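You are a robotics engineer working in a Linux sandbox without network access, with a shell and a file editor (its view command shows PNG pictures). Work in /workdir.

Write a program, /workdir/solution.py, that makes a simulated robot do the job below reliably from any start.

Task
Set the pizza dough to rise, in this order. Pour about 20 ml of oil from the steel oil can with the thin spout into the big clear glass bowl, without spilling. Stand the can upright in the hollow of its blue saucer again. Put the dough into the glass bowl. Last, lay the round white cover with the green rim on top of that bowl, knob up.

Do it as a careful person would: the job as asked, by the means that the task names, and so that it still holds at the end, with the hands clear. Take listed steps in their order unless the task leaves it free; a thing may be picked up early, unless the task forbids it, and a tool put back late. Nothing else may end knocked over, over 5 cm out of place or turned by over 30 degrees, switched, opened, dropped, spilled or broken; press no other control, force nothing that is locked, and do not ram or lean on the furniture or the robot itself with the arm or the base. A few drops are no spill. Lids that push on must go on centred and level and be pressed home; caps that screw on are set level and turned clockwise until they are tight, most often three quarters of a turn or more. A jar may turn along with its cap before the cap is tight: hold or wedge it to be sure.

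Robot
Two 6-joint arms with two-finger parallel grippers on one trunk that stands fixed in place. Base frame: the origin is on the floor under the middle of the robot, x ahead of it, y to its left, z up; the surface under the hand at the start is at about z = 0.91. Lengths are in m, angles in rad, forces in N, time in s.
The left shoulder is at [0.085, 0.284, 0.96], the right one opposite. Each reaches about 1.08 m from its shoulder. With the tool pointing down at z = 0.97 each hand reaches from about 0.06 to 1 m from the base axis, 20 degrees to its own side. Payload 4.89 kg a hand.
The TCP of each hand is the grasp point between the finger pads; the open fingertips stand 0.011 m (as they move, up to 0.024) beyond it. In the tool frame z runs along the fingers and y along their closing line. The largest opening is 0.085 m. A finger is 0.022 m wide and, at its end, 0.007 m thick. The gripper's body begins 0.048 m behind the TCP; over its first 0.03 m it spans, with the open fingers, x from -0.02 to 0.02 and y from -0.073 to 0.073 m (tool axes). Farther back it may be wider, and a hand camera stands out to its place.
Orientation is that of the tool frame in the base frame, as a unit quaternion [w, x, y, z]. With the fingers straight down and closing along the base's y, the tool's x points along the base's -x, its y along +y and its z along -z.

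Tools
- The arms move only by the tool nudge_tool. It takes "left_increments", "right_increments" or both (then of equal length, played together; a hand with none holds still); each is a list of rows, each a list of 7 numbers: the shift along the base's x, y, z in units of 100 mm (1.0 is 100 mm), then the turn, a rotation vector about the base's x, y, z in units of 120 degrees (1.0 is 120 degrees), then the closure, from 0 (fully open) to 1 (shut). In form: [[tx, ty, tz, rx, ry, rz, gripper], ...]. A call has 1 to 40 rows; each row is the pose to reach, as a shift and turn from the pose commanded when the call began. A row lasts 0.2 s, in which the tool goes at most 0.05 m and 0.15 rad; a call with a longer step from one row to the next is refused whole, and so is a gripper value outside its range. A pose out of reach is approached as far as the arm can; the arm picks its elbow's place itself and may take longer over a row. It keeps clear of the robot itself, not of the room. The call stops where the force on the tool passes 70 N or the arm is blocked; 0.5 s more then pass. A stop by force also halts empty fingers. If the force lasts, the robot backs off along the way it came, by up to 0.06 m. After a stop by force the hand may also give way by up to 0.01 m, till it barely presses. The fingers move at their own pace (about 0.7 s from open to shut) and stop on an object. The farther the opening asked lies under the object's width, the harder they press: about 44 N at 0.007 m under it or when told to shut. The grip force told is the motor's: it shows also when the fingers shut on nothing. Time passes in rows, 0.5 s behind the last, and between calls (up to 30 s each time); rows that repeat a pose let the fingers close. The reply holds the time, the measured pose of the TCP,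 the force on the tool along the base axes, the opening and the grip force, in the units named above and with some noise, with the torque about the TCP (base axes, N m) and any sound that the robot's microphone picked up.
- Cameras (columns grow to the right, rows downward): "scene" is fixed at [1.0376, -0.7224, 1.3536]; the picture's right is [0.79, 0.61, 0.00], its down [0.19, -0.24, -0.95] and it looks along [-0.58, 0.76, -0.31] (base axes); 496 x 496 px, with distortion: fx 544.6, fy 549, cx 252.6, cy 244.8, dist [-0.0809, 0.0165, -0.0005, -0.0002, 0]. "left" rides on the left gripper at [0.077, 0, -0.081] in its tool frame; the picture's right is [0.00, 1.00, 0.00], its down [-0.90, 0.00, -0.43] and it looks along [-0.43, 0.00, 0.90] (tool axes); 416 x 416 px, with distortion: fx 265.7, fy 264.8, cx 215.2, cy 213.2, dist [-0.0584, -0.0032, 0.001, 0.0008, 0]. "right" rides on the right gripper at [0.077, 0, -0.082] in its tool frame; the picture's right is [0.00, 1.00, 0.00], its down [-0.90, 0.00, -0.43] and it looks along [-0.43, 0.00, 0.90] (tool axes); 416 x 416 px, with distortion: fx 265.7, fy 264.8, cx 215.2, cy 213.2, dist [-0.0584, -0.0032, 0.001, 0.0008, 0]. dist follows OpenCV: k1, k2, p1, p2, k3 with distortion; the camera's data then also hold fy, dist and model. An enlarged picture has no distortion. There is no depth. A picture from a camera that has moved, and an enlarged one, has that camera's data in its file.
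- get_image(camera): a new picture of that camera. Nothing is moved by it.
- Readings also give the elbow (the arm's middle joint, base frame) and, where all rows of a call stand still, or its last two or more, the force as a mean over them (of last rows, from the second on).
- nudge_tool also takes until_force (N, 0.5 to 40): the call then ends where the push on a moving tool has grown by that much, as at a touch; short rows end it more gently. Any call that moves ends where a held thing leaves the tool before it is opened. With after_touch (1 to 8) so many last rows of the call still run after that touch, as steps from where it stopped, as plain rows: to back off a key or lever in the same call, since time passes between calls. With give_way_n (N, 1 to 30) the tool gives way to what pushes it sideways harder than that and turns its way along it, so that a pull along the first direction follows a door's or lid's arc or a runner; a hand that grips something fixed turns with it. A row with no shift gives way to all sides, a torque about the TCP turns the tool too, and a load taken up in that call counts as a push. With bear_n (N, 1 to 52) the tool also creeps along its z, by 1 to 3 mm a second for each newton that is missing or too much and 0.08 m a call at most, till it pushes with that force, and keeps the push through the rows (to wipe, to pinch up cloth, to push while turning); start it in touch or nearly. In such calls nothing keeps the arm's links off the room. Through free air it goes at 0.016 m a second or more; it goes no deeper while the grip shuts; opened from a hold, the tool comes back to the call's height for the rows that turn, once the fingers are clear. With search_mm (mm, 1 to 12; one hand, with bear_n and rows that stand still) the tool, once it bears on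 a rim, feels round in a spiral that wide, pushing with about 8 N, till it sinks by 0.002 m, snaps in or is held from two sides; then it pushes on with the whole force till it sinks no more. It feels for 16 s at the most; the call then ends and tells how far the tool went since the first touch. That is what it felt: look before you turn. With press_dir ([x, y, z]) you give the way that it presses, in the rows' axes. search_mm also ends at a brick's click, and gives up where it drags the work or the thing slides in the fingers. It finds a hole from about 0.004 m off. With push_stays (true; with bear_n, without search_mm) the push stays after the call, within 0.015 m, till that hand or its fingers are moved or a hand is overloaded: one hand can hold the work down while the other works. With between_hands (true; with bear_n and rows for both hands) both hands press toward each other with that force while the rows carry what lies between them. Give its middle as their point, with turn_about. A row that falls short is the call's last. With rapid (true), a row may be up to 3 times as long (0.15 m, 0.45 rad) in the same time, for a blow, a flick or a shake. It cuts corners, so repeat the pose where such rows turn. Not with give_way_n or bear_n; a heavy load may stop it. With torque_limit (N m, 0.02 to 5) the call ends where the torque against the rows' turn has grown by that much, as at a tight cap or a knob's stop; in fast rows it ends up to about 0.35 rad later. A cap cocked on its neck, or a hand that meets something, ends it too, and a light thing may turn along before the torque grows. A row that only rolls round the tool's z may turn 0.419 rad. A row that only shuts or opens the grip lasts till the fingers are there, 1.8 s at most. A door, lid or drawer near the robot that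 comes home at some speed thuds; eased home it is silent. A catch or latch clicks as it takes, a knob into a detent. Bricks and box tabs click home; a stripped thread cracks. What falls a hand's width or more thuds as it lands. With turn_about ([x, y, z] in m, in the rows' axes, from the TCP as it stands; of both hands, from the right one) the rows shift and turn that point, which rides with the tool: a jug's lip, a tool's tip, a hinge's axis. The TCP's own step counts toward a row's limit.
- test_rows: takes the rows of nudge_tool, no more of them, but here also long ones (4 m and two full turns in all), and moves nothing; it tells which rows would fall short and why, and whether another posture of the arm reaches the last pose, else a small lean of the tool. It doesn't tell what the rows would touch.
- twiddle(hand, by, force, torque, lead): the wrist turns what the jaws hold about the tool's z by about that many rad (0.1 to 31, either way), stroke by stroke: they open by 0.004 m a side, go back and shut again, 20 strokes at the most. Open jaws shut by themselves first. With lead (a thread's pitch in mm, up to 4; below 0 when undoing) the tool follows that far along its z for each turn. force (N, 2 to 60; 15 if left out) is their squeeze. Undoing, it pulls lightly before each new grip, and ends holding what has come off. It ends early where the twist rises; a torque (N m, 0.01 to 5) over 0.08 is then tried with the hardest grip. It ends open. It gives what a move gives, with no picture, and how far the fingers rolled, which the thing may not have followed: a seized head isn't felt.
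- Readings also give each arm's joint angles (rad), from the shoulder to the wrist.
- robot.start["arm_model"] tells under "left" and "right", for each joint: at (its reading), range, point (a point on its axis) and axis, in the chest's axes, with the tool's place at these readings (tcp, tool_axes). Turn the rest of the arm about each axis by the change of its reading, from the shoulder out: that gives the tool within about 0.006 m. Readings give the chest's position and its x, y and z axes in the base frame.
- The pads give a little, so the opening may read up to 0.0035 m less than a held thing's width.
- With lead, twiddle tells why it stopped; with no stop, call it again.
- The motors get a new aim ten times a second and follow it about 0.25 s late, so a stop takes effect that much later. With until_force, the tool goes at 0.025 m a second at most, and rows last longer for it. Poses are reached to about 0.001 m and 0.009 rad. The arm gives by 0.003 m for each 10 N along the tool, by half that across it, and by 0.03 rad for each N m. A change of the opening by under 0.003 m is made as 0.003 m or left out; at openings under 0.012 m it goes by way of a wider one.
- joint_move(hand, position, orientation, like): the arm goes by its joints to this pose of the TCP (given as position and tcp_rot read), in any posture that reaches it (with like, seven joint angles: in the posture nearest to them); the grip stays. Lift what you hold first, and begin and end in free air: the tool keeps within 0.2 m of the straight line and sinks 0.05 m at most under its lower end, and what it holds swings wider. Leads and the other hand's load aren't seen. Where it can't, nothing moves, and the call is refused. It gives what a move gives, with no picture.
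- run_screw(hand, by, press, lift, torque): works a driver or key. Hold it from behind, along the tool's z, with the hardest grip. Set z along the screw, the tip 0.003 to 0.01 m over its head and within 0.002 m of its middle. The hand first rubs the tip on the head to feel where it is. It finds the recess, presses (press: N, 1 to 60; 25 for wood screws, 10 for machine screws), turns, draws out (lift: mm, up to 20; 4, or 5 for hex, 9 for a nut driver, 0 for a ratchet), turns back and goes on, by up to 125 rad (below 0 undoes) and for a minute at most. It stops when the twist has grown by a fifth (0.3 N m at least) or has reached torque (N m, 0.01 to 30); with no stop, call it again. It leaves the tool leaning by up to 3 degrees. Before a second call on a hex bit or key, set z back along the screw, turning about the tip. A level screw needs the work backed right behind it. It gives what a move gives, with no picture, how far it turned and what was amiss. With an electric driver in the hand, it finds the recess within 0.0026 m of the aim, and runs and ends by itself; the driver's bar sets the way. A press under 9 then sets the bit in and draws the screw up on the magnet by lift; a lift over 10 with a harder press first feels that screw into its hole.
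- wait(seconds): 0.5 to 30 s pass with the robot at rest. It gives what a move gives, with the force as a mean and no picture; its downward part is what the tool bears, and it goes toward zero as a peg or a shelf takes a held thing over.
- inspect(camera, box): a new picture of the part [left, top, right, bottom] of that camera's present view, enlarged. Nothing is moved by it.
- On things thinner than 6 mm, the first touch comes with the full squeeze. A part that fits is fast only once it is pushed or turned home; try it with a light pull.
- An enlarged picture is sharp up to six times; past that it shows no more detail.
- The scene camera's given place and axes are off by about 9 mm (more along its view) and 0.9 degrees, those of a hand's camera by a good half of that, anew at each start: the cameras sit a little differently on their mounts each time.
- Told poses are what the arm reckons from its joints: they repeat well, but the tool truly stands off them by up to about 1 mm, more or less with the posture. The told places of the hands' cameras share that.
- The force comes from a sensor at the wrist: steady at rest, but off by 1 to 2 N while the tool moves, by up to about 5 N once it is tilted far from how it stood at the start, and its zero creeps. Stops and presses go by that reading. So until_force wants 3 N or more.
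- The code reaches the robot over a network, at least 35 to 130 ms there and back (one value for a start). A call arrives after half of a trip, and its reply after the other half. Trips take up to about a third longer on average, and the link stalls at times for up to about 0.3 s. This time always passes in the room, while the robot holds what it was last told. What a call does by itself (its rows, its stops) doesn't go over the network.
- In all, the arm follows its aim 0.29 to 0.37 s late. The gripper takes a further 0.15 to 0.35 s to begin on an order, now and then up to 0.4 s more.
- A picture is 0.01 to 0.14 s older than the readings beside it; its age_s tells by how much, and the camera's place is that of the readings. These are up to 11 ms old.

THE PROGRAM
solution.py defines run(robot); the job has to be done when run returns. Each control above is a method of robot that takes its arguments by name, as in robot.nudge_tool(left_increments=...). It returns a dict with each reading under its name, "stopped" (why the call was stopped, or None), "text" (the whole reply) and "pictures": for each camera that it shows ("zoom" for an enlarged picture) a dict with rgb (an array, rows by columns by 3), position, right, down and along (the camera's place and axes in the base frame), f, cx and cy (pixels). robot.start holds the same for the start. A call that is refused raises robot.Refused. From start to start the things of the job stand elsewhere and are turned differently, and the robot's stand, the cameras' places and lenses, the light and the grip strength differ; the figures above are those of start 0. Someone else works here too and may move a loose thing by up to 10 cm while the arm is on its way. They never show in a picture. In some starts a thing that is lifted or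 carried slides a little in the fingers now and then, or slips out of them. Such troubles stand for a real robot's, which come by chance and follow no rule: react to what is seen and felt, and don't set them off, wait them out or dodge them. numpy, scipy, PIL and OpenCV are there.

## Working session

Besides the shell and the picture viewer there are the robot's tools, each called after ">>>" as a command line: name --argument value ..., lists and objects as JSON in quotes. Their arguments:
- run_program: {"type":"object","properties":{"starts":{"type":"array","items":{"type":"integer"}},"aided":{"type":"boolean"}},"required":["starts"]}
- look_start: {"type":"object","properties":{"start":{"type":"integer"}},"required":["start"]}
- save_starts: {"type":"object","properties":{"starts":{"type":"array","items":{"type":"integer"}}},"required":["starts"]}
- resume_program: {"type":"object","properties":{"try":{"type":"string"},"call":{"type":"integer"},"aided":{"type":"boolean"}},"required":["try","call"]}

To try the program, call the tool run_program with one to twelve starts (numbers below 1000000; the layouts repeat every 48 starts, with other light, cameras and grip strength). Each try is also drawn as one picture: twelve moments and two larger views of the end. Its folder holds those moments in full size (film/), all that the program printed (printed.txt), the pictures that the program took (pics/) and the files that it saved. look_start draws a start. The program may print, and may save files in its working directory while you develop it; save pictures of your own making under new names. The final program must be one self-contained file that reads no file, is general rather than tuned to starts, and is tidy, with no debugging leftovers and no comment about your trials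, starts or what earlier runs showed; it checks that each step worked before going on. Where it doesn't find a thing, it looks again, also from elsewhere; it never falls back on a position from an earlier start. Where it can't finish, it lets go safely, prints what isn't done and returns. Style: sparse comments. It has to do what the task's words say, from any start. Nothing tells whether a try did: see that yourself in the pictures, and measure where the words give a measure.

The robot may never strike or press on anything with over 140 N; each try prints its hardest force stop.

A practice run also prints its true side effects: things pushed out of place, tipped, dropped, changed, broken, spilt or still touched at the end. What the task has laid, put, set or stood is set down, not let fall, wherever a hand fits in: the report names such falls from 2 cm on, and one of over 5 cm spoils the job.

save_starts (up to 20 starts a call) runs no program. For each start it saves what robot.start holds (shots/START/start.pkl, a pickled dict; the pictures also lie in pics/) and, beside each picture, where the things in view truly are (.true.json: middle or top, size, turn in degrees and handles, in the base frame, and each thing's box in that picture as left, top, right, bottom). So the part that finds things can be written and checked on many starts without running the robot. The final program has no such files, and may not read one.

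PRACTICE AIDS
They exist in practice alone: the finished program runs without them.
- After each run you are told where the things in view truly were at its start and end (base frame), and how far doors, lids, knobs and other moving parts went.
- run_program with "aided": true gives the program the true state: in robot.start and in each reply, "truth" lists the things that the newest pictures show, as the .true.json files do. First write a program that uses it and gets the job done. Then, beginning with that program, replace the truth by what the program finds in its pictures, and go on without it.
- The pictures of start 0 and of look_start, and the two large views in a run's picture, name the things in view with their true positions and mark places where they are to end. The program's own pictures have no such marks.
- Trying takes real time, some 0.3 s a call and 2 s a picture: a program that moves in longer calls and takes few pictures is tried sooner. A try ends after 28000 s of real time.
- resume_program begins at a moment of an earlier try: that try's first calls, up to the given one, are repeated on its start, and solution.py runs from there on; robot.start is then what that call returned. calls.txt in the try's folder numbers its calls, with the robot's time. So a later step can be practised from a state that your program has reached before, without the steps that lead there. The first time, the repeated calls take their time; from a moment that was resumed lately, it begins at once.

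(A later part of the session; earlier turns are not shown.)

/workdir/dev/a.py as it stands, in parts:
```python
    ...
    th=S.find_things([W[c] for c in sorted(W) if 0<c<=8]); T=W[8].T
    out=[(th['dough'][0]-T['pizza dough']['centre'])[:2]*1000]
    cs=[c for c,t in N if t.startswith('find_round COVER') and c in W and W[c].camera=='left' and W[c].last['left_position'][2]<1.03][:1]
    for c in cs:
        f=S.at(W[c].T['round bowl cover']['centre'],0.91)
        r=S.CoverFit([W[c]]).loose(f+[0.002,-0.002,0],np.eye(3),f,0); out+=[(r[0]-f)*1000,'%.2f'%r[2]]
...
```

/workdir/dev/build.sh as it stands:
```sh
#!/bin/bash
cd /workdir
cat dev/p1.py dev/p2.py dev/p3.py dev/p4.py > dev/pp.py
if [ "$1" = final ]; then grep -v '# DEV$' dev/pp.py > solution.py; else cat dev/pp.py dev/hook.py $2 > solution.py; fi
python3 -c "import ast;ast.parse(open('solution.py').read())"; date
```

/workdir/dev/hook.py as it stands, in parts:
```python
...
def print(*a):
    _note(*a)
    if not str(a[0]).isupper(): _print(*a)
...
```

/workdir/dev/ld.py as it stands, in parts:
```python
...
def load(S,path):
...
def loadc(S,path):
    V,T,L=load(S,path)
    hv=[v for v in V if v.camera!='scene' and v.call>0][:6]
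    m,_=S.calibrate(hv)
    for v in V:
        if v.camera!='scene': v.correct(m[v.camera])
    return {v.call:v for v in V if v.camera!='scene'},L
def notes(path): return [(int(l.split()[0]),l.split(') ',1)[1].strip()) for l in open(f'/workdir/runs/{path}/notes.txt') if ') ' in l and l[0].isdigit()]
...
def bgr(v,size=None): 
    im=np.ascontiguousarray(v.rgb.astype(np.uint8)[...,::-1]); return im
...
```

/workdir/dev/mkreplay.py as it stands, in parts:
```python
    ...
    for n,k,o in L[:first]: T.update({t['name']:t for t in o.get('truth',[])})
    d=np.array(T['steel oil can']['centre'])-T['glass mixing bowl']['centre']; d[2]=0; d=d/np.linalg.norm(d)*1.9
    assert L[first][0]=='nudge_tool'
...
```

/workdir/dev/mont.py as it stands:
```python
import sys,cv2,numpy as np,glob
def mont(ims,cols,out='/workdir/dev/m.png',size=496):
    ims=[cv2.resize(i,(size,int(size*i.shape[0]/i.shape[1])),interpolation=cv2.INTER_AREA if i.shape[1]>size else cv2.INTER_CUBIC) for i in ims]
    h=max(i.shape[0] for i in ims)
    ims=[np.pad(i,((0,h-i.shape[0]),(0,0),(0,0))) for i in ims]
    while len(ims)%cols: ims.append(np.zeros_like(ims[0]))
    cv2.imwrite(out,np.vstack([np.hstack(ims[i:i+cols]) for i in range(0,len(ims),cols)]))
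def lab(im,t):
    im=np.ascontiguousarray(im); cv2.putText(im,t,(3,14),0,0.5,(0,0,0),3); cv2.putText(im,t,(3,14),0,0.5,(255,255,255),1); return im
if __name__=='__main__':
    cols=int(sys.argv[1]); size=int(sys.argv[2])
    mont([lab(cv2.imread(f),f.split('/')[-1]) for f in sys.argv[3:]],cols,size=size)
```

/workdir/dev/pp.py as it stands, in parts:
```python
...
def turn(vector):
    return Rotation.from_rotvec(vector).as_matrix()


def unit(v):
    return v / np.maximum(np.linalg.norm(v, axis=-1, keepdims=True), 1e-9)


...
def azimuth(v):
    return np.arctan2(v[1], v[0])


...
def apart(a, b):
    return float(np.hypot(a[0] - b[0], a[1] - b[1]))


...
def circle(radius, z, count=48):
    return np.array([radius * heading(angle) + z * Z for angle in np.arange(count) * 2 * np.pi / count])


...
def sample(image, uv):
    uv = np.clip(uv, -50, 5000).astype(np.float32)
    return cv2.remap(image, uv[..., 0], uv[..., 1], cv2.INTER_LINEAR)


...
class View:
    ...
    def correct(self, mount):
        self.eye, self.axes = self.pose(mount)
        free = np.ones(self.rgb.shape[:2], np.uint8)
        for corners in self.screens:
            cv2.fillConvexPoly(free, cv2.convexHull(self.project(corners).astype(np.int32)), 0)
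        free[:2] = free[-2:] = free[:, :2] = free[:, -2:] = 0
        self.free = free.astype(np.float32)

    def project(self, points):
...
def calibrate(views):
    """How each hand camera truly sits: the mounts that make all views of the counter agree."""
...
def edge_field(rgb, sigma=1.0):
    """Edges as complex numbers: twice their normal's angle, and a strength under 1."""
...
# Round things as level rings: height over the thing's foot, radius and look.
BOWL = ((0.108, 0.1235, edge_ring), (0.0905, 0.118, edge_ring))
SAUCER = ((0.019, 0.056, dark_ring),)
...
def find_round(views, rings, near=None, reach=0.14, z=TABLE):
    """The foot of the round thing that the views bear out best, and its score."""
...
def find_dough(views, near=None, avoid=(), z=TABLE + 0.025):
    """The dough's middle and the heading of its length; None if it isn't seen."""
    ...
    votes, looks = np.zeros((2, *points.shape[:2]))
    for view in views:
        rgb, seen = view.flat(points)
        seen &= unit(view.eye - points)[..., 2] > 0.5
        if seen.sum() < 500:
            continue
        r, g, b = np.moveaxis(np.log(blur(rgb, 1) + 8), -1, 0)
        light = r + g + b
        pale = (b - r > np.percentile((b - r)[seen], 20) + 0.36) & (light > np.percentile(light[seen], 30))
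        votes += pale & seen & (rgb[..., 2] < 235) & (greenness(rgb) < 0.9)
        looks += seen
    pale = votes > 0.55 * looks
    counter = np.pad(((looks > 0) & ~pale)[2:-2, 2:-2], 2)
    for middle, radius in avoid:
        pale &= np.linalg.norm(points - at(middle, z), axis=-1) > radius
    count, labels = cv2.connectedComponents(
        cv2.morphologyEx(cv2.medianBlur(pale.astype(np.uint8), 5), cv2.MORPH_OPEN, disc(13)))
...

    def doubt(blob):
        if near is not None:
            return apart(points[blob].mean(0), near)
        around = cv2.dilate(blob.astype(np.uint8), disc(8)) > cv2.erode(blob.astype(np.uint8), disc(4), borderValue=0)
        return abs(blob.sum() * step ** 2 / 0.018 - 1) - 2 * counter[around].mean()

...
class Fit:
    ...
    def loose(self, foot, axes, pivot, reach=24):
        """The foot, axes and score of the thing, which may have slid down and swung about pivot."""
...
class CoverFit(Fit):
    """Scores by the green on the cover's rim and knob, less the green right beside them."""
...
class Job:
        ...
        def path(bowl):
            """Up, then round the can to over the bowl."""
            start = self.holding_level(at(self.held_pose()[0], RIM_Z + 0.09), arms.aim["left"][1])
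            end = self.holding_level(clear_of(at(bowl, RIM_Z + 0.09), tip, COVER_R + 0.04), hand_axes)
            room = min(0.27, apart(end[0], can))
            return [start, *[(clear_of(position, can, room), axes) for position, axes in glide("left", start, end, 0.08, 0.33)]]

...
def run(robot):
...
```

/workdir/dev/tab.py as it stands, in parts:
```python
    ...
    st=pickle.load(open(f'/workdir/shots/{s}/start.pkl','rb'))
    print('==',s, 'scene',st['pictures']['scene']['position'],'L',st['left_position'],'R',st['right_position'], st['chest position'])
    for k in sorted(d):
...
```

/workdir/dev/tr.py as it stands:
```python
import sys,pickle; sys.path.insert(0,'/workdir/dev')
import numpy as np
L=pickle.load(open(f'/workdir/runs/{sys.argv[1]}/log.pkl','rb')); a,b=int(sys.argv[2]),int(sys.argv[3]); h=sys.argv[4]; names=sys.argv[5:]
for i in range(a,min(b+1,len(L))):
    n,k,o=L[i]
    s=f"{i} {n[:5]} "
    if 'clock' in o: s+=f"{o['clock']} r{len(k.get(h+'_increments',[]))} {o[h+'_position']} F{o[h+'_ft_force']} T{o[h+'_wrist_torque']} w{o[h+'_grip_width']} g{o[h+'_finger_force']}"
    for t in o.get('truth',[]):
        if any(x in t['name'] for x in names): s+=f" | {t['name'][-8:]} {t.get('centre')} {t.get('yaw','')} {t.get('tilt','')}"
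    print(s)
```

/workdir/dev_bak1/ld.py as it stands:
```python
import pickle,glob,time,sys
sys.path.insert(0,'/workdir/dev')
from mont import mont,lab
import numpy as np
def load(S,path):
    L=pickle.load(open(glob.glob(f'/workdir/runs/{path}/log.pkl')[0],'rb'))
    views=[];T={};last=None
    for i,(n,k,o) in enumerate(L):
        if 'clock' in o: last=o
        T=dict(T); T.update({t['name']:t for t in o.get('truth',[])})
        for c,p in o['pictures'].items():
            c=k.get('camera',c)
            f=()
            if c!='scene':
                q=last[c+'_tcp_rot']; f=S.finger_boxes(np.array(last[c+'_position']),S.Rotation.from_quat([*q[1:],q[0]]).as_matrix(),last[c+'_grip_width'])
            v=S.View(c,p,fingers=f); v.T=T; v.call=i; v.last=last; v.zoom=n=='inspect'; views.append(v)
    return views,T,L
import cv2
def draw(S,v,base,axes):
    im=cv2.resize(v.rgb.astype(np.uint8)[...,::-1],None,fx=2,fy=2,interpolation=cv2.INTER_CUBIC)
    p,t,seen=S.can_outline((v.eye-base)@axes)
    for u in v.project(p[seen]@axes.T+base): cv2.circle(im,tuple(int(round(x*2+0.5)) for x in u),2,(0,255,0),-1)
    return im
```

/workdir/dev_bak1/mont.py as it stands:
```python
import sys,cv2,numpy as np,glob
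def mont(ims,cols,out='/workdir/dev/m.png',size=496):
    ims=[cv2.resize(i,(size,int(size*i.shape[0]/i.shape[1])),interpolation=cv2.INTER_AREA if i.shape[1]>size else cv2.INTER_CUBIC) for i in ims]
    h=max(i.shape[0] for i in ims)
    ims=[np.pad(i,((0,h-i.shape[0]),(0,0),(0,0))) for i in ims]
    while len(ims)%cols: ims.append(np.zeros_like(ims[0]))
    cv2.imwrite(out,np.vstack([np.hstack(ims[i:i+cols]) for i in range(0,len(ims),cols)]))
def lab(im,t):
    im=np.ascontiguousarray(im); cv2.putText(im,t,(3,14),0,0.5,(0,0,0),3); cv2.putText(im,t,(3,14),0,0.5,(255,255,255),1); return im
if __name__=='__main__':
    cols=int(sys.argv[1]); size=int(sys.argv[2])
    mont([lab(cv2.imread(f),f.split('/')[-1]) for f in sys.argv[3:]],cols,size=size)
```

View /workdir/pics/a.png

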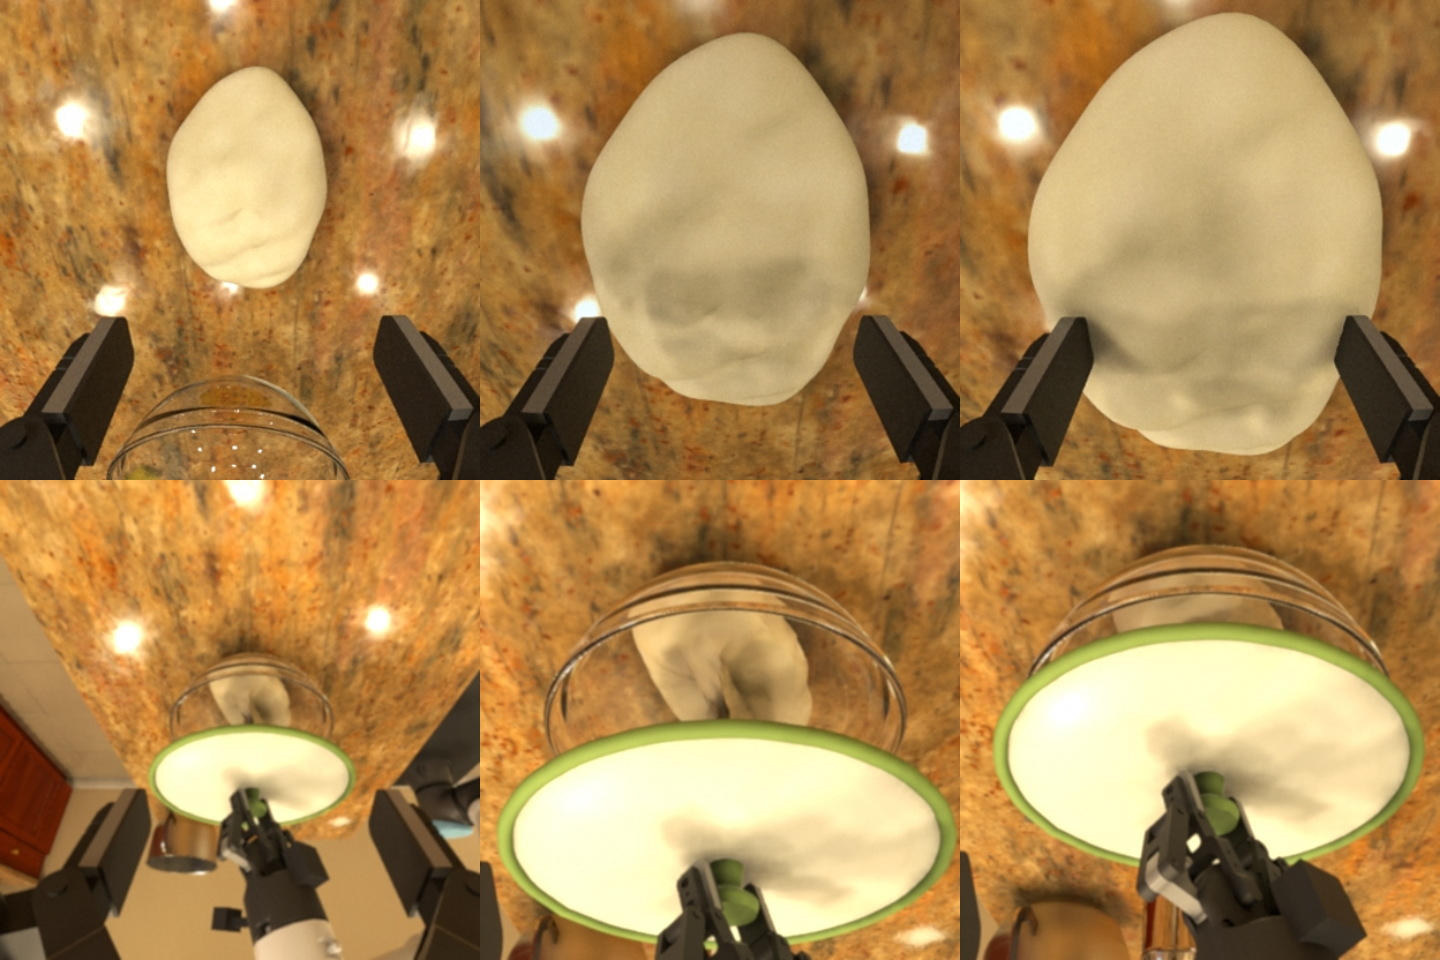

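```bash
cd /workdir; grep -E "STOP|TEXT|Trouble" runs/013_start56/notes.txt | cut -c1-150;  grep -E "STOP|TEXT|Trouble" runs/013_start49/notes.txt | cut -c1-150; python3 dev/tr.py 013_start56 112 320 left "bowl cover" | grep nudge | awk '{$11="";$12="";$13="";print}' | cut -c1-130 | awk 'NR<8 || NR>38' | grep -v " g0\.[0-9] " | head -70
```

```text
82 75.4 (396) STOP stopped in row 14 (left hand): the force on the tool changed by as much as was asked; the 
104 107.5 (555) STOP stopped in row 8 (right hand): the force on the tool changed by as much as was asked; the 
145 148.6 (695) Trouble with the cover: it doesn't come to rest in its place
147 159.9 (710) STOP stopped in row 15 (left hand): the force on the tool changed by as much as was asked; the 
192 213.8 (819) Trouble with the cover: it doesn't come to rest in its place
194 224.9 (835) STOP stopped in row 14 (left hand): the force on the tool changed by as much as was asked; the 
212 259.5 (892) STOP stopped in row 6 (left hand): the held thing left the tool; the commanded pose is now the 
212 259.5 (892) Trouble with the cover: stopped in row 6 (left hand): the held thing left the tool; the commanded pose is now the measured one
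230 296.6 (950) STOP stopped in row 28 (left hand): the held thing left the tool; the commanded pose is now the
230 296.6 (950) Trouble with the cover: stopped in row 28 (left hand): the held thing left the tool; the commanded pose is now the measured one
248 330.1 (1016) STOP stopped in row 1 (left hand): the held thing left the tool; the commanded pose is now the 
248 330.1 (1016) Trouble with the cover: stopped in row 1 (left hand): the held thing left the tool; the commanded pose is now the measured one
293 381.8 (1148) Trouble with the cover: it doesn't come to rest in its place
295 391.9 (1162) STOP stopped in row 8 (left hand): the force on the tool changed by as much as was asked; the c
313 424.5 (1212) STOP stopped in row 1 (left hand): the held thing left the tool; the commanded pose is now the 
313 424.5 (1212) Trouble with the cover: stopped in row 1 (left hand): the held thing left the tool; the commanded pose is now the measured one
315 427.0 (1216) STOP stopped in row 4 (left hand): the force on the tool changed by as much as was asked; the c
76 75.0 (364) STOP stopped in row 14 (left hand): the force on the tool changed by as much as was asked; the 
98 109.3 (545) STOP stopped in row 8 (right hand): the force on the tool changed by as much as was asked; the 
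111 129.0 (630) STOP stopped in row 3 (left hand): the held thing left the tool; the commanded pose is now the 
111 129.0 (630) Trouble with the cover: stopped in row 3 (left hand): the held thing left the tool; the commanded pose is now the measured one
113 131.5 (633) STOP stopped in row 5 (left hand): the force on the tool changed by as much as was asked; the c
141 178.1 (714) STOP stopped in row 14 (left hand): the force on the tool changed by as much as was asked; the 
116 nudge 124.6 r2 [0.3984, 0.3594, 0.9474] F[0.2, 0.4, 0.5]    w0.0385 g32.1 | wl cover [0.398, 0.362, 0.929] 92.0 0
117 nudge 125.9 r3 [0.398, 0.3597, 0.9776] F[0.0, -0.7, -1.8]    w0.0385 g31.9 | wl cover [0.398, 0.362, 0.959] 92.0 0
118 nudge 132.1 r28 [0.6301, -0.0589, 1.1476] F[0.1, -0.5, -1.6]    w0.0385 g31.5 | wl cover [0.632, -0.057, 1.128] 32.0 0
123 nudge 134.8 r5 [0.63, -0.0583, 1.0928] F[0.5, -0.5, -1.7]    w0.0385 g31.5 | wl cover [0.632, -0.057, 1.074] 32.0 0
210 nudge 255.7 r2 [0.3982, 0.3592, 0.9476] F[-1.1, -0.9, 2.2]    w0.0385 g31.8 | wl cover [0.398, 0.361, 0.929] 94.0 0
211 nudge 257.7 r3 [0.3979, 0.3596, 0.9766] F[0.5, 0.1, -2.6]    w0.0359 g32.5 | wl cover [0.397, 0.361, 0.933] 95.0 0
212 nudge 259.5 r28 [0.3975, 0.3593, 1.1416] F[-0.2, 0.6, -0.3]    w0.0 g25.7 | wl cover [0.397, 0.368, 0.929] 92.0 0
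228 nudge 289.2 r2 [0.3971, 0.3665, 0.9472] F[0.7, -0.3, -0.1]    w0.0385 g32.0 | wl cover [0.397, 0.368, 0.929] 92.0 0
229 nudge 290.5 r3 [0.397, 0.3665, 0.9769] F[0.5, -0.3, -2.2]    w0.0385 g31.7 | wl cover [0.396, 0.368, 0.939] 94.0 0
230 nudge 296.6 r30 [0.6265, -0.0538, 1.1467] F[0.2, -0.2, -0.6]    w0.0 g25.4 | wl cover [0.596, -0.029, 1.039] 37.0 0
246 nudge 328.3 r2 [0.5947, -0.0316, 1.0572] F[0.1, -0.7, 0.2]    w0.0385 g32.0 | wl cover [0.596, -0.029, 1.039] 37.0 0
248 nudge 330.1 r16 [0.5944, -0.0313, 1.0971] F[0.2, -0.5, -0.3]    w0.0 g25.9 | wl cover [0.596, -0.029, 1.039] 34.0 0
264 nudge 360.4 r2 [0.5953, -0.0316, 1.0577] F[-0.1, 0.2, 0.8]    w0.0385 g32.2 | wl cover [0.597, -0.03, 1.039] 34.0 0
265 nudge 361.6 r3 [0.5955, -0.0314, 1.0866] F[-0.1, -0.8, -2.2]    w0.0385 g32.3 | wl cover [0.597, -0.03, 1.068] 34.0 0
266 nudge 365.5 r16 [0.6317, -0.0567, 1.1477] F[0.2, -0.6, -1.7]    w0.0385 g32.0 | wl cover [0.634, -0.055, 1.129] 34.0 0
271 nudge 368.2 r5 [0.631, -0.0568, 1.0917] F[-0.3, 0.0, -1.9]    w0.0385 g32.0 | wl cover [0.633, -0.057, 1.07] 35.0 3
273 nudge 370.1 r5 [0.6311, -0.0569, 1.1467] F[0.1, -0.3, -1.8]    w0.0385 g31.8 | wl cover [0.633, -0.057, 1.125] 35.0 3
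278 nudge 372.6 r4 [0.6318, -0.0565, 1.0962] F[0.3, -0.4, -1.8]    w0.0385 g32.0 | wl cover [0.633, -0.056, 1.074] 35.0 1
280 nudge 374.5 r5 [0.6325, -0.0571, 1.1507] F[0.2, -0.6, -2.3]    w0.0385 g31.6 | wl cover [0.633, -0.056, 1.129] 35.0 0
285 nudge 377.2 r5 [0.6325, -0.0565, 1.0958] F[0.2, -0.4, -1.9]    w0.0385 g31.6 | wl cover [0.633, -0.056, 1.074] 35.0 0
287 nudge 379.1 r5 [0.6323, -0.0565, 1.151] F[-0.1, -0.3, -1.9]    w0.0385 g31.9 | wl cover [0.633, -0.056, 1.129] 35.0 0
292 nudge 381.8 r5 [0.6325, -0.057, 1.0957] F[0.3, 0.0, -1.7]    w0.0385 g31.8 | wl cover [0.633, -0.056, 1.074] 35.0 0
294 nudge 389.8 r35 [0.3965, 0.3665, 0.9864] F[0.0, 0.5, -1.3]    w0.0377 g32.0 | wl cover [0.398, 0.368, 0.962] 95.0 7
295 nudge 391.9 r18 [0.3971, 0.3669, 0.9689] F[0.3, 0.6, -2.4]    w0.0377 g31.7 | wl cover [0.398, 0.368, 0.945] 95.0 7
311 nudge 422.7 r2 [0.3989, 0.3664, 0.9471] F[-0.2, -0.4, -0.6]    w0.038 g30.8 | wl cover [0.398, 0.369, 0.929] 95.0 0
312 nudge 423.9 r3 [0.3982, 0.3668, 0.9774] F[-0.5, 0.2, -0.5]    w0.0328 g2.0 | wl cover [0.397, 0.369, 0.93] 96.0 0
314 nudge 425.5 r2 [0.3988, 0.366, 0.9826] F[-0.6, -0.7, -0.2]    w0.0 g25.2 | wl cover [0.397, 0.369, 0.929] 96.0 0
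315 nudge 427.0 r18 [0.3995, 0.367, 0.9754] F[-0.4, -0.5, 0.8]    w0.0 g25.2 | wl cover [0.397, 0.369, 0.928] 96.0 0
```

```bash
cd /workdir; nproc; free -g | head -2; cat > dev/cache.py <<'E'
import sys,os,glob,pickle; sys.path.insert(0,'/workdir/dev')
os.environ['OMP_NUM_THREADS']='1'; os.environ['OPENBLAS_NUM_THREADS']='1'
import pp as S, numpy as np, cv2
cv2.setNumThreads(1)
from ld import *
from multiprocessing import Pool
def f(r):
    p=f'/workdir/runs/{r}/mounts.pkl'
    if not os.path.exists(p):
        V,T,L=load(S,r); hv=[v for v in V if v.camera!='scene' and v.call>0][:6]
        pickle.dump(S.calibrate(hv)[0],open(p,'wb'))
if __name__=='__main__':
    Pool(4).map(f,[d.split('/')[-2] for pat in sys.argv[1:] for d in glob.glob(f'/workdir/runs/{pat}/log.pkl')])
E
python3 - <<'E'
import re
s=open('/workdir/dev/ld.py').read()
s=s.replace("    m,_=S.calibrate(hv)\n","    import os; p=f'/workdir/runs/{path}/mounts.pkl'\n    m=pickle.load(open(p,'rb')) if os.path.exists(p) else S.calibrate(hv)[0]\n")
s+="def allruns(*pats): return sorted(d.split('/')[-2] for pat in pats for d in glob.glob(f'/workdir/runs/{pat}/log.pkl'))\n"
open('/workdir/dev/ld.py','w').write(s)
E
time python3 dev/cache.py '010_*' '011_*' '013_*'
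```

```text
2
               total        used        free      shared  buff/cache   available
Mem:               3           0           2           0           0           3
real	0m19.744s
user	0m32.527s
sys	0m5.942s
```

```bash
cd /workdir; cat > dev/mkc.py <<'E'
import sys,pickle; sys.path.insert(0,'/workdir/dev')
import pp as S, numpy as np, cv2
from ld import *
B=[];D=[];SA=[]
def slim(v):
    v.rgb=v.rgb.astype(np.uint8); v.free=v.free.astype(np.uint8); v.last={k:x for k,x in v.last.items() if k not in('pictures','truth','text')}; return v
for r in allruns(*sys.argv[1:]):
    V,L=loadc(S,r); N=notes(r); m=pickle.load(open(f'runs/{r}/mounts.pkl','rb'))
    for v in V.values(): v.run=r; v.mount=m[v.camera]
    for c in sorted({c for c,t in N if t.startswith('find_round BOWL')}):
        if c in V: B.append(slim(V[c]))
    for c in sorted({c for c,t in N if t.startswith('find_round SAUCER')}):
        if c in V: SA.append(slim(V[c]))
    for c in sorted({c for c,t in N if t.startswith('find_dough')}):
        if c in V and not any(cc==c and 'SAUCER' in t for cc,t in N): D.append(slim(V[c]))
    B=[v for v in B if v.T['round bowl cover']['centre'][2]>1.0 or not v.zoom or v.call<27]
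for n,x in (('B',B),('D',D),('SA',SA)): pickle.dump(x,open(f'dev/{n}.pkl','wb')); print(n,len(x))
E
python3 dev/mkc.py '010_*' '011_*' '013_*'
cat >> dev/ld.py <<'E'
def cases(n):
    for v in pickle.load(open(f'/workdir/dev/{n}.pkl','rb')):
        import copy; v=copy.copy(v); v.rgb=v.rgb.astype(np.float32); v.free=v.free.astype(np.float32); yield v
E
cat > dev/e1.py <<'E'
import sys,pickle; sys.path.insert(0,'/workdir/dev')
import pp as S, numpy as np, cv2
from ld import *
# edge evidence as function of (r,h) at the true centre
R=np.arange(95,136,0.5)/1000; H=np.arange(70,121,0.5)/1000
acc={}
seen_runs={}
for v in cases('B'):
    b=np.array(v.T['glass mixing bowl']['centre']); b[2]=0.91
    c=np.array(v.T['round bowl cover']['centre'])
    key=('zoom' if v.zoom else 'wide', 'free' if c[2]<1 else 'high' if c[2]>1.1 else 'low')
    if (v.run,key) in seen_runs or (c[2]>1 and S.apart(b,c)>0.03): continue
    seen_runs[v.run,key]=1
    if c[2]>1: v.screens=[*v.screens,c-0.019*S.Z+S.CoverFit.hull]; v.correct(v.mount)
    e=S.edge_field(v.rgb,1.5 if v.zoom else 0.7)*v.free; F=np.stack([e.real,e.imag,np.log(v.rgb.sum(-1)+10)],-1).astype(np.float32)
    a=S.azimuth(v.eye-b)+np.linspace(-0.8,0.8,30)
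    P=b+R[None,:,None,None]*np.stack([np.cos(a),np.sin(a),0*a],-1)+H[:,None,None,None]*S.Z
    P=P.reshape(-1,30,3); uv=v.project(P); al=S.unit(v.project(P+0.001*np.stack([-np.sin(a),np.cos(a),0*a],-1))-uv); n=(al[...,0]-1j*al[...,1])**2
    f=S.sample(F,uv); acc.setdefault(key,[]).append(np.stack([(f[...,0]*n.real+f[...,1]*n.imag).mean(1),f[...,2].mean(1)]).reshape(2,len(H),len(R)))
ims=[]
for j in (0,1):
  for k,x in sorted(acc.items()):
    m=np.mean(x,0)[j]; m=(m-m.min())/(m.max()-m.min())
    im=cv2.resize(cv2.applyColorMap((m*255).astype(np.uint8),cv2.COLORMAP_VIRIDIS),None,fx=3,fy=3,interpolation=cv2.INTER_NEAREST)
    for h,r,_ in S.BOWL: cv2.circle(im,(int((r-R[0])*6000)+1,int((h-H[0])*6000)+1),4,(0,0,255),-1)
    ims.append(lab(im[::-1],f'{k} {len(x)}'))
mont(ims,len(acc),size=246)
E
python3 dev/e1.py
```

```text
B 823
D 147
SA 206
```

View /workdir/dev/m.png

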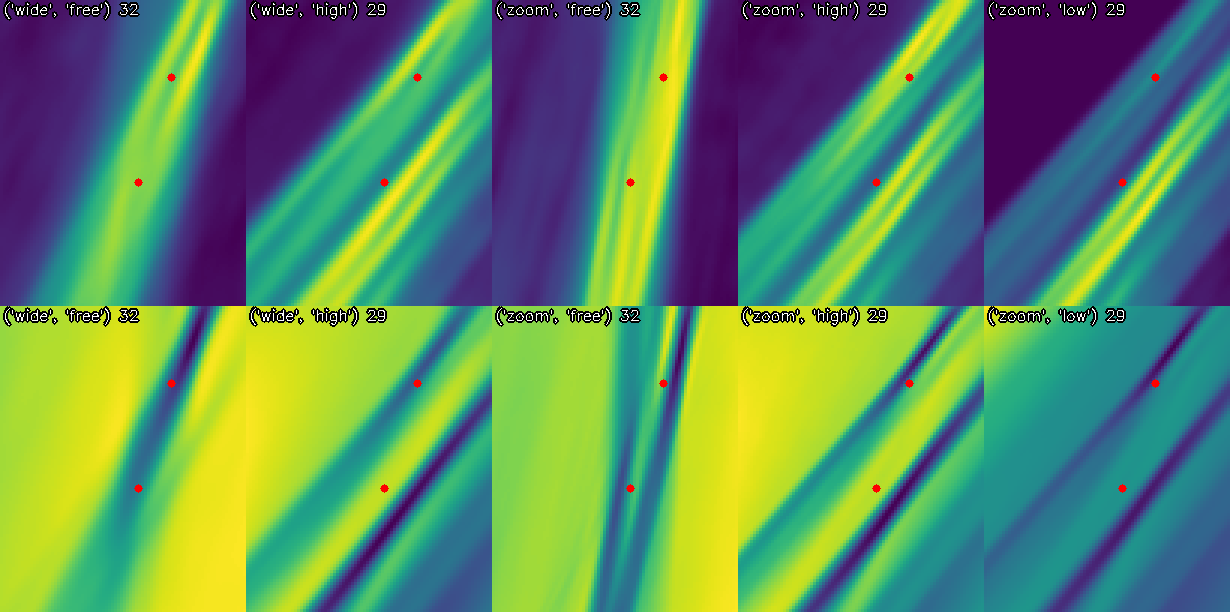

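```bash
cd /workdir; cat > dev/e2.py <<'E'
import sys,pickle; sys.path.insert(0,'/workdir/dev')
import pp as S, numpy as np, cv2
from ld import *
VS={}
for v in cases('B'):
    b=np.array(v.T['glass mixing bowl']['centre']); b[2]=0.91
    c=np.array(v.T['round bowl cover']['centre'])
    key=('zoom' if v.zoom else 'wide', 'free' if c[2]<1 else 'high' if c[2]>1.1 else 'low')
    if (v.run,key) in VS or (c[2]>1 and S.apart(b,c)>0.03) or not v.run.startswith('013'): continue
    if c[2]>1: v.screens=[*v.screens,c-0.019*S.Z+S.CoverFit.hull]; v.correct(v.mount)
    VS[v.run,key]=(v,b)
for rings in [S.BOWL]+[((0.108,0.1235,S.edge_ring),(h,r,S.edge_ring)) for h,r in ((0.088,0.119),(0.086,0.118),(0.086,0.1195),(0.084,0.117),(0.082,0.1155))]:
    acc={}
    for (r,key),(v,b) in VS.items():
        f,s=S.find_round([v],rings,b,0.01); acc.setdefault(key,[]).append((S.apart(f,b)*1000,s))
    print(rings[1][:2],' | '.join('%s %s e%.1f/%.1f s%.3f/%.3f'%(*k,*np.array(x)[:,0].mean(keepdims=True),np.array(x)[:,0].max(),np.array(x)[:,1].mean(),np.array(x)[:,1].min()) for k,x in sorted(acc.items())))
E
python3 dev/e2.py
cat > dev/e3.py <<'E'
import sys,pickle; sys.path.insert(0,'/workdir/dev')
import pp as S, numpy as np, cv2, inspect
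from ld import *
src=inspect.getsource(S.find_dough)
for m in (0,0.4,0.8,1.2):
    exec(src.replace("np.percentile(light[seen], 30))",f"np.percentile(light[seen], 30) - {m})"),S.__dict__)
    acc={}
    for v in cases('D'):
        d=np.array(v.T['pizza dough']['centre']); b=np.array(v.T['glass mixing bowl']['centre'])
        inb=S.apart(d,b)<0.06
        f=S.find_dough([v],d,[],S.BOWL_FLOOR+0.035 if inb else 0.935)
        acc.setdefault('bowl' if inb else str(round(v.last['right_position'][2]-0.91,2)),[]).append(S.apart(f[0],d)*1000 if f else 999)
    print(m,{k:(len(x),round(np.mean(x),1),np.sort(x)[-3:].round(1).tolist()) for k,x in acc.items()})
E
python3 dev/e3.py
```

```text
(0.0905, 0.118) wide free e2.0/4.5 s0.348/0.317 | wide high e4.2/6.0 s0.318/0.302 | zoom free e2.5/4.5 s0.367/0.352 | zoom high e3.3/6.1 s0.335/0.325 | zoom low e5.1/10.0 s0.250/0.229
(0.088, 0.119) wide free e2.6/3.6 s0.341/0.312 | wide high e2.0/4.5 s0.329/0.313 | zoom free e3.4/5.8 s0.365/0.350 | zoom high e1.6/3.2 s0.360/0.351 | zoom low e1.7/3.6 s0.277/0.249
(0.086, 0.118) wide free e3.1/4.1 s0.332/0.305 | wide high e1.8/3.2 s0.334/0.314 | zoom free e4.7/6.4 s0.340/0.312 | zoom high e1.6/3.2 s0.367/0.356 | zoom low e2.0/3.6 s0.281/0.254
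(0.086, 0.1195) wide free e3.1/4.1 s0.335/0.302 | wide high e2.5/4.1 s0.338/0.316 | zoom free e4.1/6.4 s0.361/0.341 | zoom high e1.8/2.2 s0.373/0.362 | zoom low e2.0/3.2 s0.295/0.260
(0.084, 0.117) wide free e3.4/7.1 s0.311/0.273 | wide high e2.1/3.2 s0.338/0.318 | zoom free e4.0/6.7 s0.288/0.261 | zoom high e1.8/2.8 s0.368/0.357 | zoom low e2.2/3.6 s0.284/0.256
(0.082, 0.1155) wide free e2.4/8.0 s0.299/0.250 | wide high e1.4/2.2 s0.338/0.318 | zoom free e2.0/3.2 s0.267/0.258 | zoom high e1.5/2.2 s0.363/0.354 | zoom low e2.3/3.6 s0.281/0.252
0 {'0.2': (43, np.float64(2.7), [4.2, 4.3, 4.6]), '0.07': (10, np.float64(3.3), [3.9, 4.0, 4.0]), 'bowl': (29, np.float64(3.3), [5.9, 6.6, 11.7]), '0.08': (33, np.float64(3.7), [4.7, 4.8, 5.3]), '0.05': (32, np.float64(77.0), [36.6, 999.0, 999.0])}
0.4 {'0.2': (43, np.float64(2.6), [4.0, 4.2, 4.5]), '0.07': (10, np.float64(3.2), [3.8, 3.8, 4.0]), 'bowl': (29, np.float64(3.3), [6.0, 6.4, 11.6]), '0.08': (33, np.float64(3.6), [4.6, 4.7, 5.3]), '0.05': (32, np.float64(68.3), [22.2, 999.0, 999.0])}
0.8 {'0.2': (43, np.float64(2.6), [4.0, 4.1, 4.5]), '0.07': (10, np.float64(3.2), [3.8, 3.8, 4.0]), 'bowl': (29, np.float64(3.3), [6.0, 6.3, 11.6]), '0.08': (33, np.float64(3.6), [4.6, 4.6, 5.3]), '0.05': (32, np.float64(68.3), [22.2, 999.0, 999.0])}
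1.2 {'0.2': (43, np.float64(2.6), [4.0, 4.1, 4.5]), '0.07': (10, np.float64(3.2), [3.8, 3.8, 4.0]), 'bowl': (29, np.float64(3.3), [6.0, 6.3, 11.6]), '0.08': (33, np.float64(3.6), [4.6, 4.6, 5.3]), '0.05': (32, np.float64(68.3), [22.2, 999.0, 999.0])}
```

```bash
cd /workdir; cat > dev/e4.py <<'E'
import sys,pickle; sys.path.insert(0,'/workdir/dev')
import pp as S, numpy as np, cv2
from ld import *
rng=np.random.default_rng(0); out=[]
for r in allruns('011_*','013_*'):
    V,L=loadc(S,r); n=0
    for c,v in V.items():
        t=v.T.get('round bowl cover')
        if v.camera=='left' and t and t['centre'][2]>1 and 0.03<v.last['left_grip_width']<0.045 and (n<1 or t['tilt']>1):
            n+=1
            foot=np.array(t['centre'])-0.019*S.Z
            f,a,s=S.CoverFit([v]).loose(foot+[rng.uniform(-.004,.004),rng.uniform(-.004,.004),rng.uniform(0,.02)],S.turn([rng.uniform(-.1,.1),rng.uniform(-.1,.1),0]),np.array(v.last['left_position']))
            print(r,c,np.round((f-foot)*1000,1),round(np.degrees(np.arccos(a[2,2])),1),t['tilt'],round(s,2))
E
python3 dev/e4.py
```

```text
011_start1 115 [ 0.3 -1.8 -1.3] 1.1 0 0.54
011_start11 121 [-2.8 -1.8 -3.3] 1.2 0 0.45
011_start13 115 [-0.3 -1.3 -2.9] 2.0 2 0.55
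011_start14 115 [ 1.9 -1.3 -6.5] 2.3 1 0.59
011_start15 117 [-3.1  1.  -3.4] 8.7 9 0.6
011_start16 115 [-1.3 -2.3 -3.7] 1.9 0 0.53
011_start17 117 [-0.8 -1.8 -4. ] 2.6 0 0.53
011_start4 133 [ 0.7 -2.2 -2.1] 1.9 2 0.53
013_start49 134 [-0.4 -2.3 -4.6] 2.6 1 0.5
013_start50 115 [-1.6 -1.3 -4.2] 2.4 1 0.47
013_start51 117 [ 1.  -1.5 -6.8] 2.6 0 0.59
013_start54 115 [ 0.6  0.1 -3. ] 1.1 0 0.5
013_start55 115 [-1.  -0.1 -4.8] 2.1 0 0.56
013_start56 121 [-2.5 -2.4 -4. ] 2.8 0 0.53
013_start56 168 [-1.  -2.3 -2.1] 2.9 3 0.56
013_start56 276 [-1.4 -1.3 -2.2] 3.1 3 0.54
013_start60 115 [ 0.5  0.6 -2.5] 6.6 6 0.61
013_start60 123 [ 0.9 -0.  -1.8] 4.9 4 0.61
013_start60 133 [ 2.5 -0.7 -3.7] 2.8 3 0.61
013_start63 117 [-2.5 -1.7 -4.5] 3.2 3 0.55
013_start64 115 [-2.  -1.8 -7.2] 4.4 0 0.43
013_start67 113 [-0.4  0.1 -4.6] 1.6 0 0.54
```

```bash
cd /workdir; sed -i 's/(light > np.percentile(light\[seen\], 30))/(light > np.percentile(light[seen], 30) - 0.7)/; s/(0.0905, 0.118, edge_ring)/(0.088, 0.1188, edge_ring)/' dev/p2.py; dev/build.sh; cat > dev/e3.py <<'E'
import sys,pickle; sys.path.insert(0,'/workdir/dev')
import pp as S, numpy as np, cv2, inspect
from ld import *
src=inspect.getsource(S.find_dough)
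exec(src.replace("    def doubt","    globals().update(PALE=pale,BR=b-r-np.percentile((b - r)[seen], 20),SEEN=seen)\n    def doubt"),S.__dict__)
ims=[];E=[]
for v in cases('D'):
    d=np.array(v.T['pizza dough']['centre']); b=np.array(v.T['glass mixing bowl']['centre'])
    inb=S.apart(d,b)<0.06
    f=S.find_dough([v],d,[],S.BOWL_FLOOR+0.035 if inb else 0.935)
    e=S.apart(f[0],d)*1000 if f else 999
    E.append((round(float(np.percentile(S.BR[115:145,115:145][S.SEEN[115:145,115:145]],5)),2),round(float(np.median(S.BR[S.SEEN&~S.PALE])),2),round(float(np.percentile(S.BR[S.SEEN&~S.PALE],85)),2),round(e),v.run,v.call))
    if e>8:
        print(v.run,v.call,e,v.last['right_position'],S.PALE.sum()*4e-6); ims+=[lab(bgr(v),v.run),cv2.applyColorMap((np.clip(S.BR/0.8,0,1)*S.SEEN*255).astype(np.uint8),cv2.COLORMAP_JET),np.dstack([S.PALE.astype(np.uint8)*255]*3)]
for e in sorted(E)[:14]: print(e)
if ims: mont(ims[:18],6,size=240)
E
python3 dev/e3.py
```

```text
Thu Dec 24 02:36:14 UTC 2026
013_start48 105 20.38610715073358 [0.5682, -0.2686, 0.9628] 0.0161
013_start48 139 999 [0.5681, -0.2682, 0.9631] 0.015592
013_start48 156 999 [0.569, -0.2676, 0.963] 0.015531999999999999
013_start48 173 22.190514926906413 [0.5687, -0.2678, 0.9633] 0.016087999999999998
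013_start48 190 22.246827604971163 [0.5685, -0.2683, 0.9629] 0.01636
013_start51 107 11.550156645825494 [0.6995, -0.0878, 1.2364] 0.062223999999999995
(0.35, -0.08, 0.29, 3, '013_start66', 122)
(0.35, -0.08, 0.29, 4, '013_start66', 88)
(0.35, -0.07, 0.3, 3, '013_start66', 190)
(0.35, -0.07, 0.3, 4, '013_start66', 105)
(0.36, -0.08, 0.26, 3, '013_start66', 139)
(0.36, -0.08, 0.26, 3, '013_start66', 173)
(0.36, -0.08, 0.27, 3, '013_start66', 156)
(0.36, -0.07, 0.32, 22, '013_start48', 190)
(0.36, -0.07, 0.34, 20, '013_start48', 105)
(0.36, -0.06, 0.34, 22, '013_start48', 173)
(0.36, -0.05, 0.35, 999, '013_start48', 139)
(0.36, -0.05, 0.35, 999, '013_start48', 156)
(0.36, 0.07, 0.2, 4, '010_start5', 91)
(0.37, -0.08, 0.27, 5, '013_start48', 88)
```

View /workdir/dev/m.png

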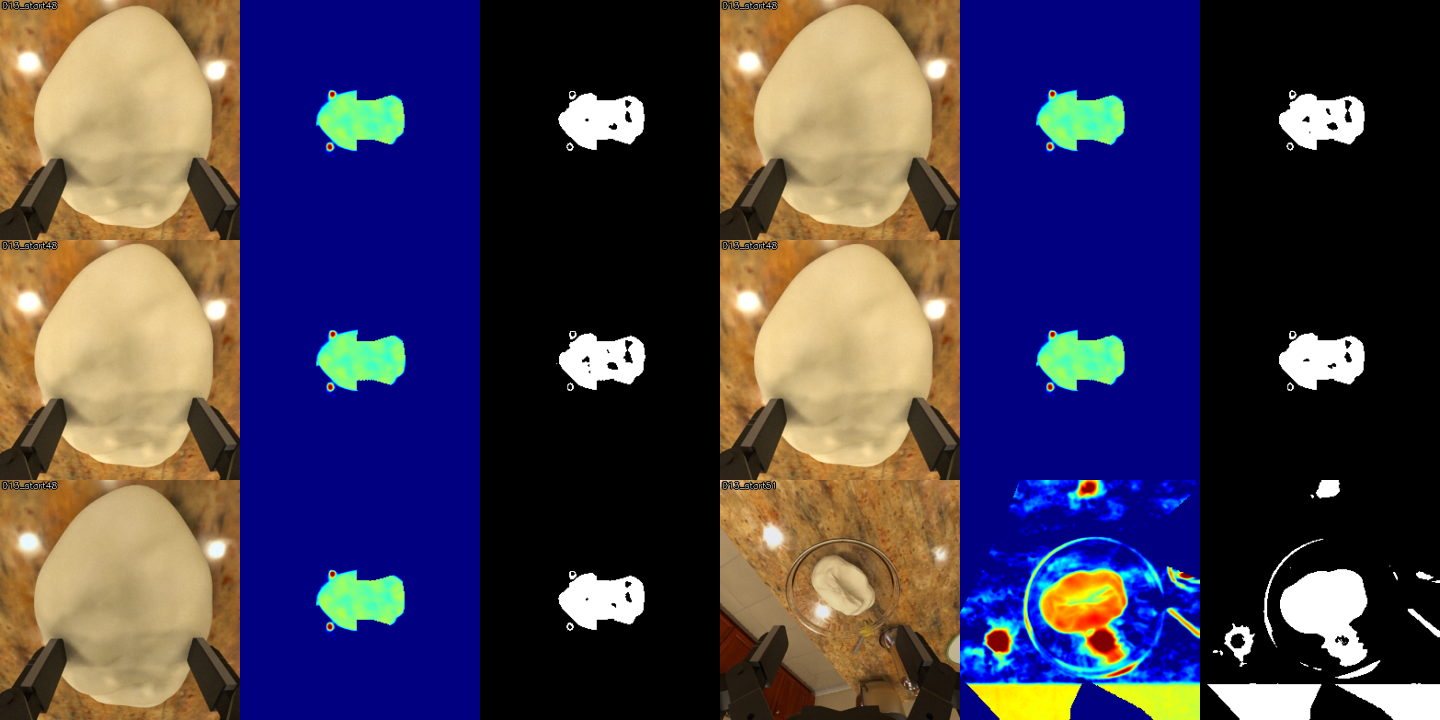

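```bash
cd /workdir; cat > dev/e3.py <<'E'
import sys,pickle; sys.path.insert(0,'/workdir/dev')
import pp as S, numpy as np, cv2, inspect
from ld import *
src=inspect.getsource(S.find_dough).replace("    def doubt","    globals().update(PALE=pale,BR=b-r-np.percentile((b - r)[seen], 20) if seen.any() else 0,SEEN=seen)\n    def doubt")
SV=[]
for r in allruns('010_*','011_*','013_*'):
    V,L=loadc(S,r); vs=[v for c,v in V.items() if c>0][:6]; T=list(V.values())[8].T
    for v in vs: v.last=None
    SV.append((vs,np.array(T['pizza dough']['centre']),np.array(T['round bowl cover']['centre'])))
for m in ('0.36','0.3','0.25','0.2','np.clip(0.6*np.ptp(np.percentile((b-r)[seen],(20,95))),0.24,0.34)'):
    exec(src.replace("+ 0.36)",f"+ {m})"),S.__dict__)
    acc={};con={}
    for v in cases('D'):
        d=np.array(v.T['pizza dough']['centre']); b=np.array(v.T['glass mixing bowl']['centre'])
        inb=S.apart(d,b)<0.06
        f=S.find_dough([v],d,[],S.BOWL_FLOOR+0.035 if inb else 0.935)
        k='bowl' if inb else str(round(v.last['right_position'][2]-0.91,2))
        acc.setdefault(k,[]).append(S.apart(f[0],d)*1000 if f else 999)
        con.setdefault(k,[]).append(np.percentile(S.BR[115:145,115:145][S.SEEN[115:145,115:145]],5))
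    for vs,d,c in SV:
        f=S.find_dough(vs,avoid=[(c,0.15)]); acc.setdefault('survey',[]).append(S.apart(f[0],d)*1000 if f else 999)
    if m=='0.36': print({k:np.percentile(x,(0,10,50,100)).round(2).tolist() for k,x in con.items()})
    print(m[:8],{k:(round(float(np.mean(x)),1),np.sort(x)[-2:].round(1).tolist()) for k,x in acc.items()})
E
python3 dev/e3.py
```

```text
{'0.2': [0.63, 0.64, 0.66, 0.85], '0.07': [0.55, 0.56, 0.56, 0.58], 'bowl': [0.36, 0.41, 0.43, 0.47], '0.08': [0.55, 0.55, 0.56, 0.61], '0.05': [0.35, 0.35, 0.41, 0.54]}
0.36 {'0.2': (2.6, [4.1, 4.5]), '0.07': (3.2, [3.8, 4.0]), 'bowl': (3.3, [6.4, 11.6]), '0.08': (3.6, [4.6, 5.3]), '0.05': (68.3, [999.0, 999.0]), 'survey': (2.7, [4.4, 4.9])}
0.3 {'0.2': (2.7, [4.1, 4.2]), '0.07': (3.0, [3.6, 3.7]), 'bowl': (3.5, [6.6, 11.9]), '0.08': (3.4, [4.4, 4.7]), '0.05': (4.7, [5.7, 6.1]), 'survey': (3.1, [5.1, 5.3])}
0.25 {'0.2': (2.9, [4.5, 4.5]), '0.07': (2.9, [3.5, 3.8]), 'bowl': (4.2, [6.7, 12.1]), '0.08': (3.3, [4.4, 4.7]), '0.05': (4.5, [5.7, 6.1]), 'survey': (3.5, [7.0, 7.4])}
0.2 {'0.2': (3.0, [4.7, 5.0]), '0.07': (2.8, [3.4, 3.5]), 'bowl': (6.6, [14.4, 30.3]), '0.08': (3.1, [4.1, 4.6]), '0.05': (4.4, [5.5, 6.1]), 'survey': (3.5, [8.1, 9.0])}
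np.clip( {'0.2': (2.6, [4.1, 4.5]), '0.07': (3.1, [3.7, 3.8]), 'bowl': (3.4, [6.4, 11.6]), '0.08': (3.5, [4.5, 5.0]), '0.05': (4.6, [5.9, 6.0]), 'survey': (2.8, [4.8, 4.9])}
```

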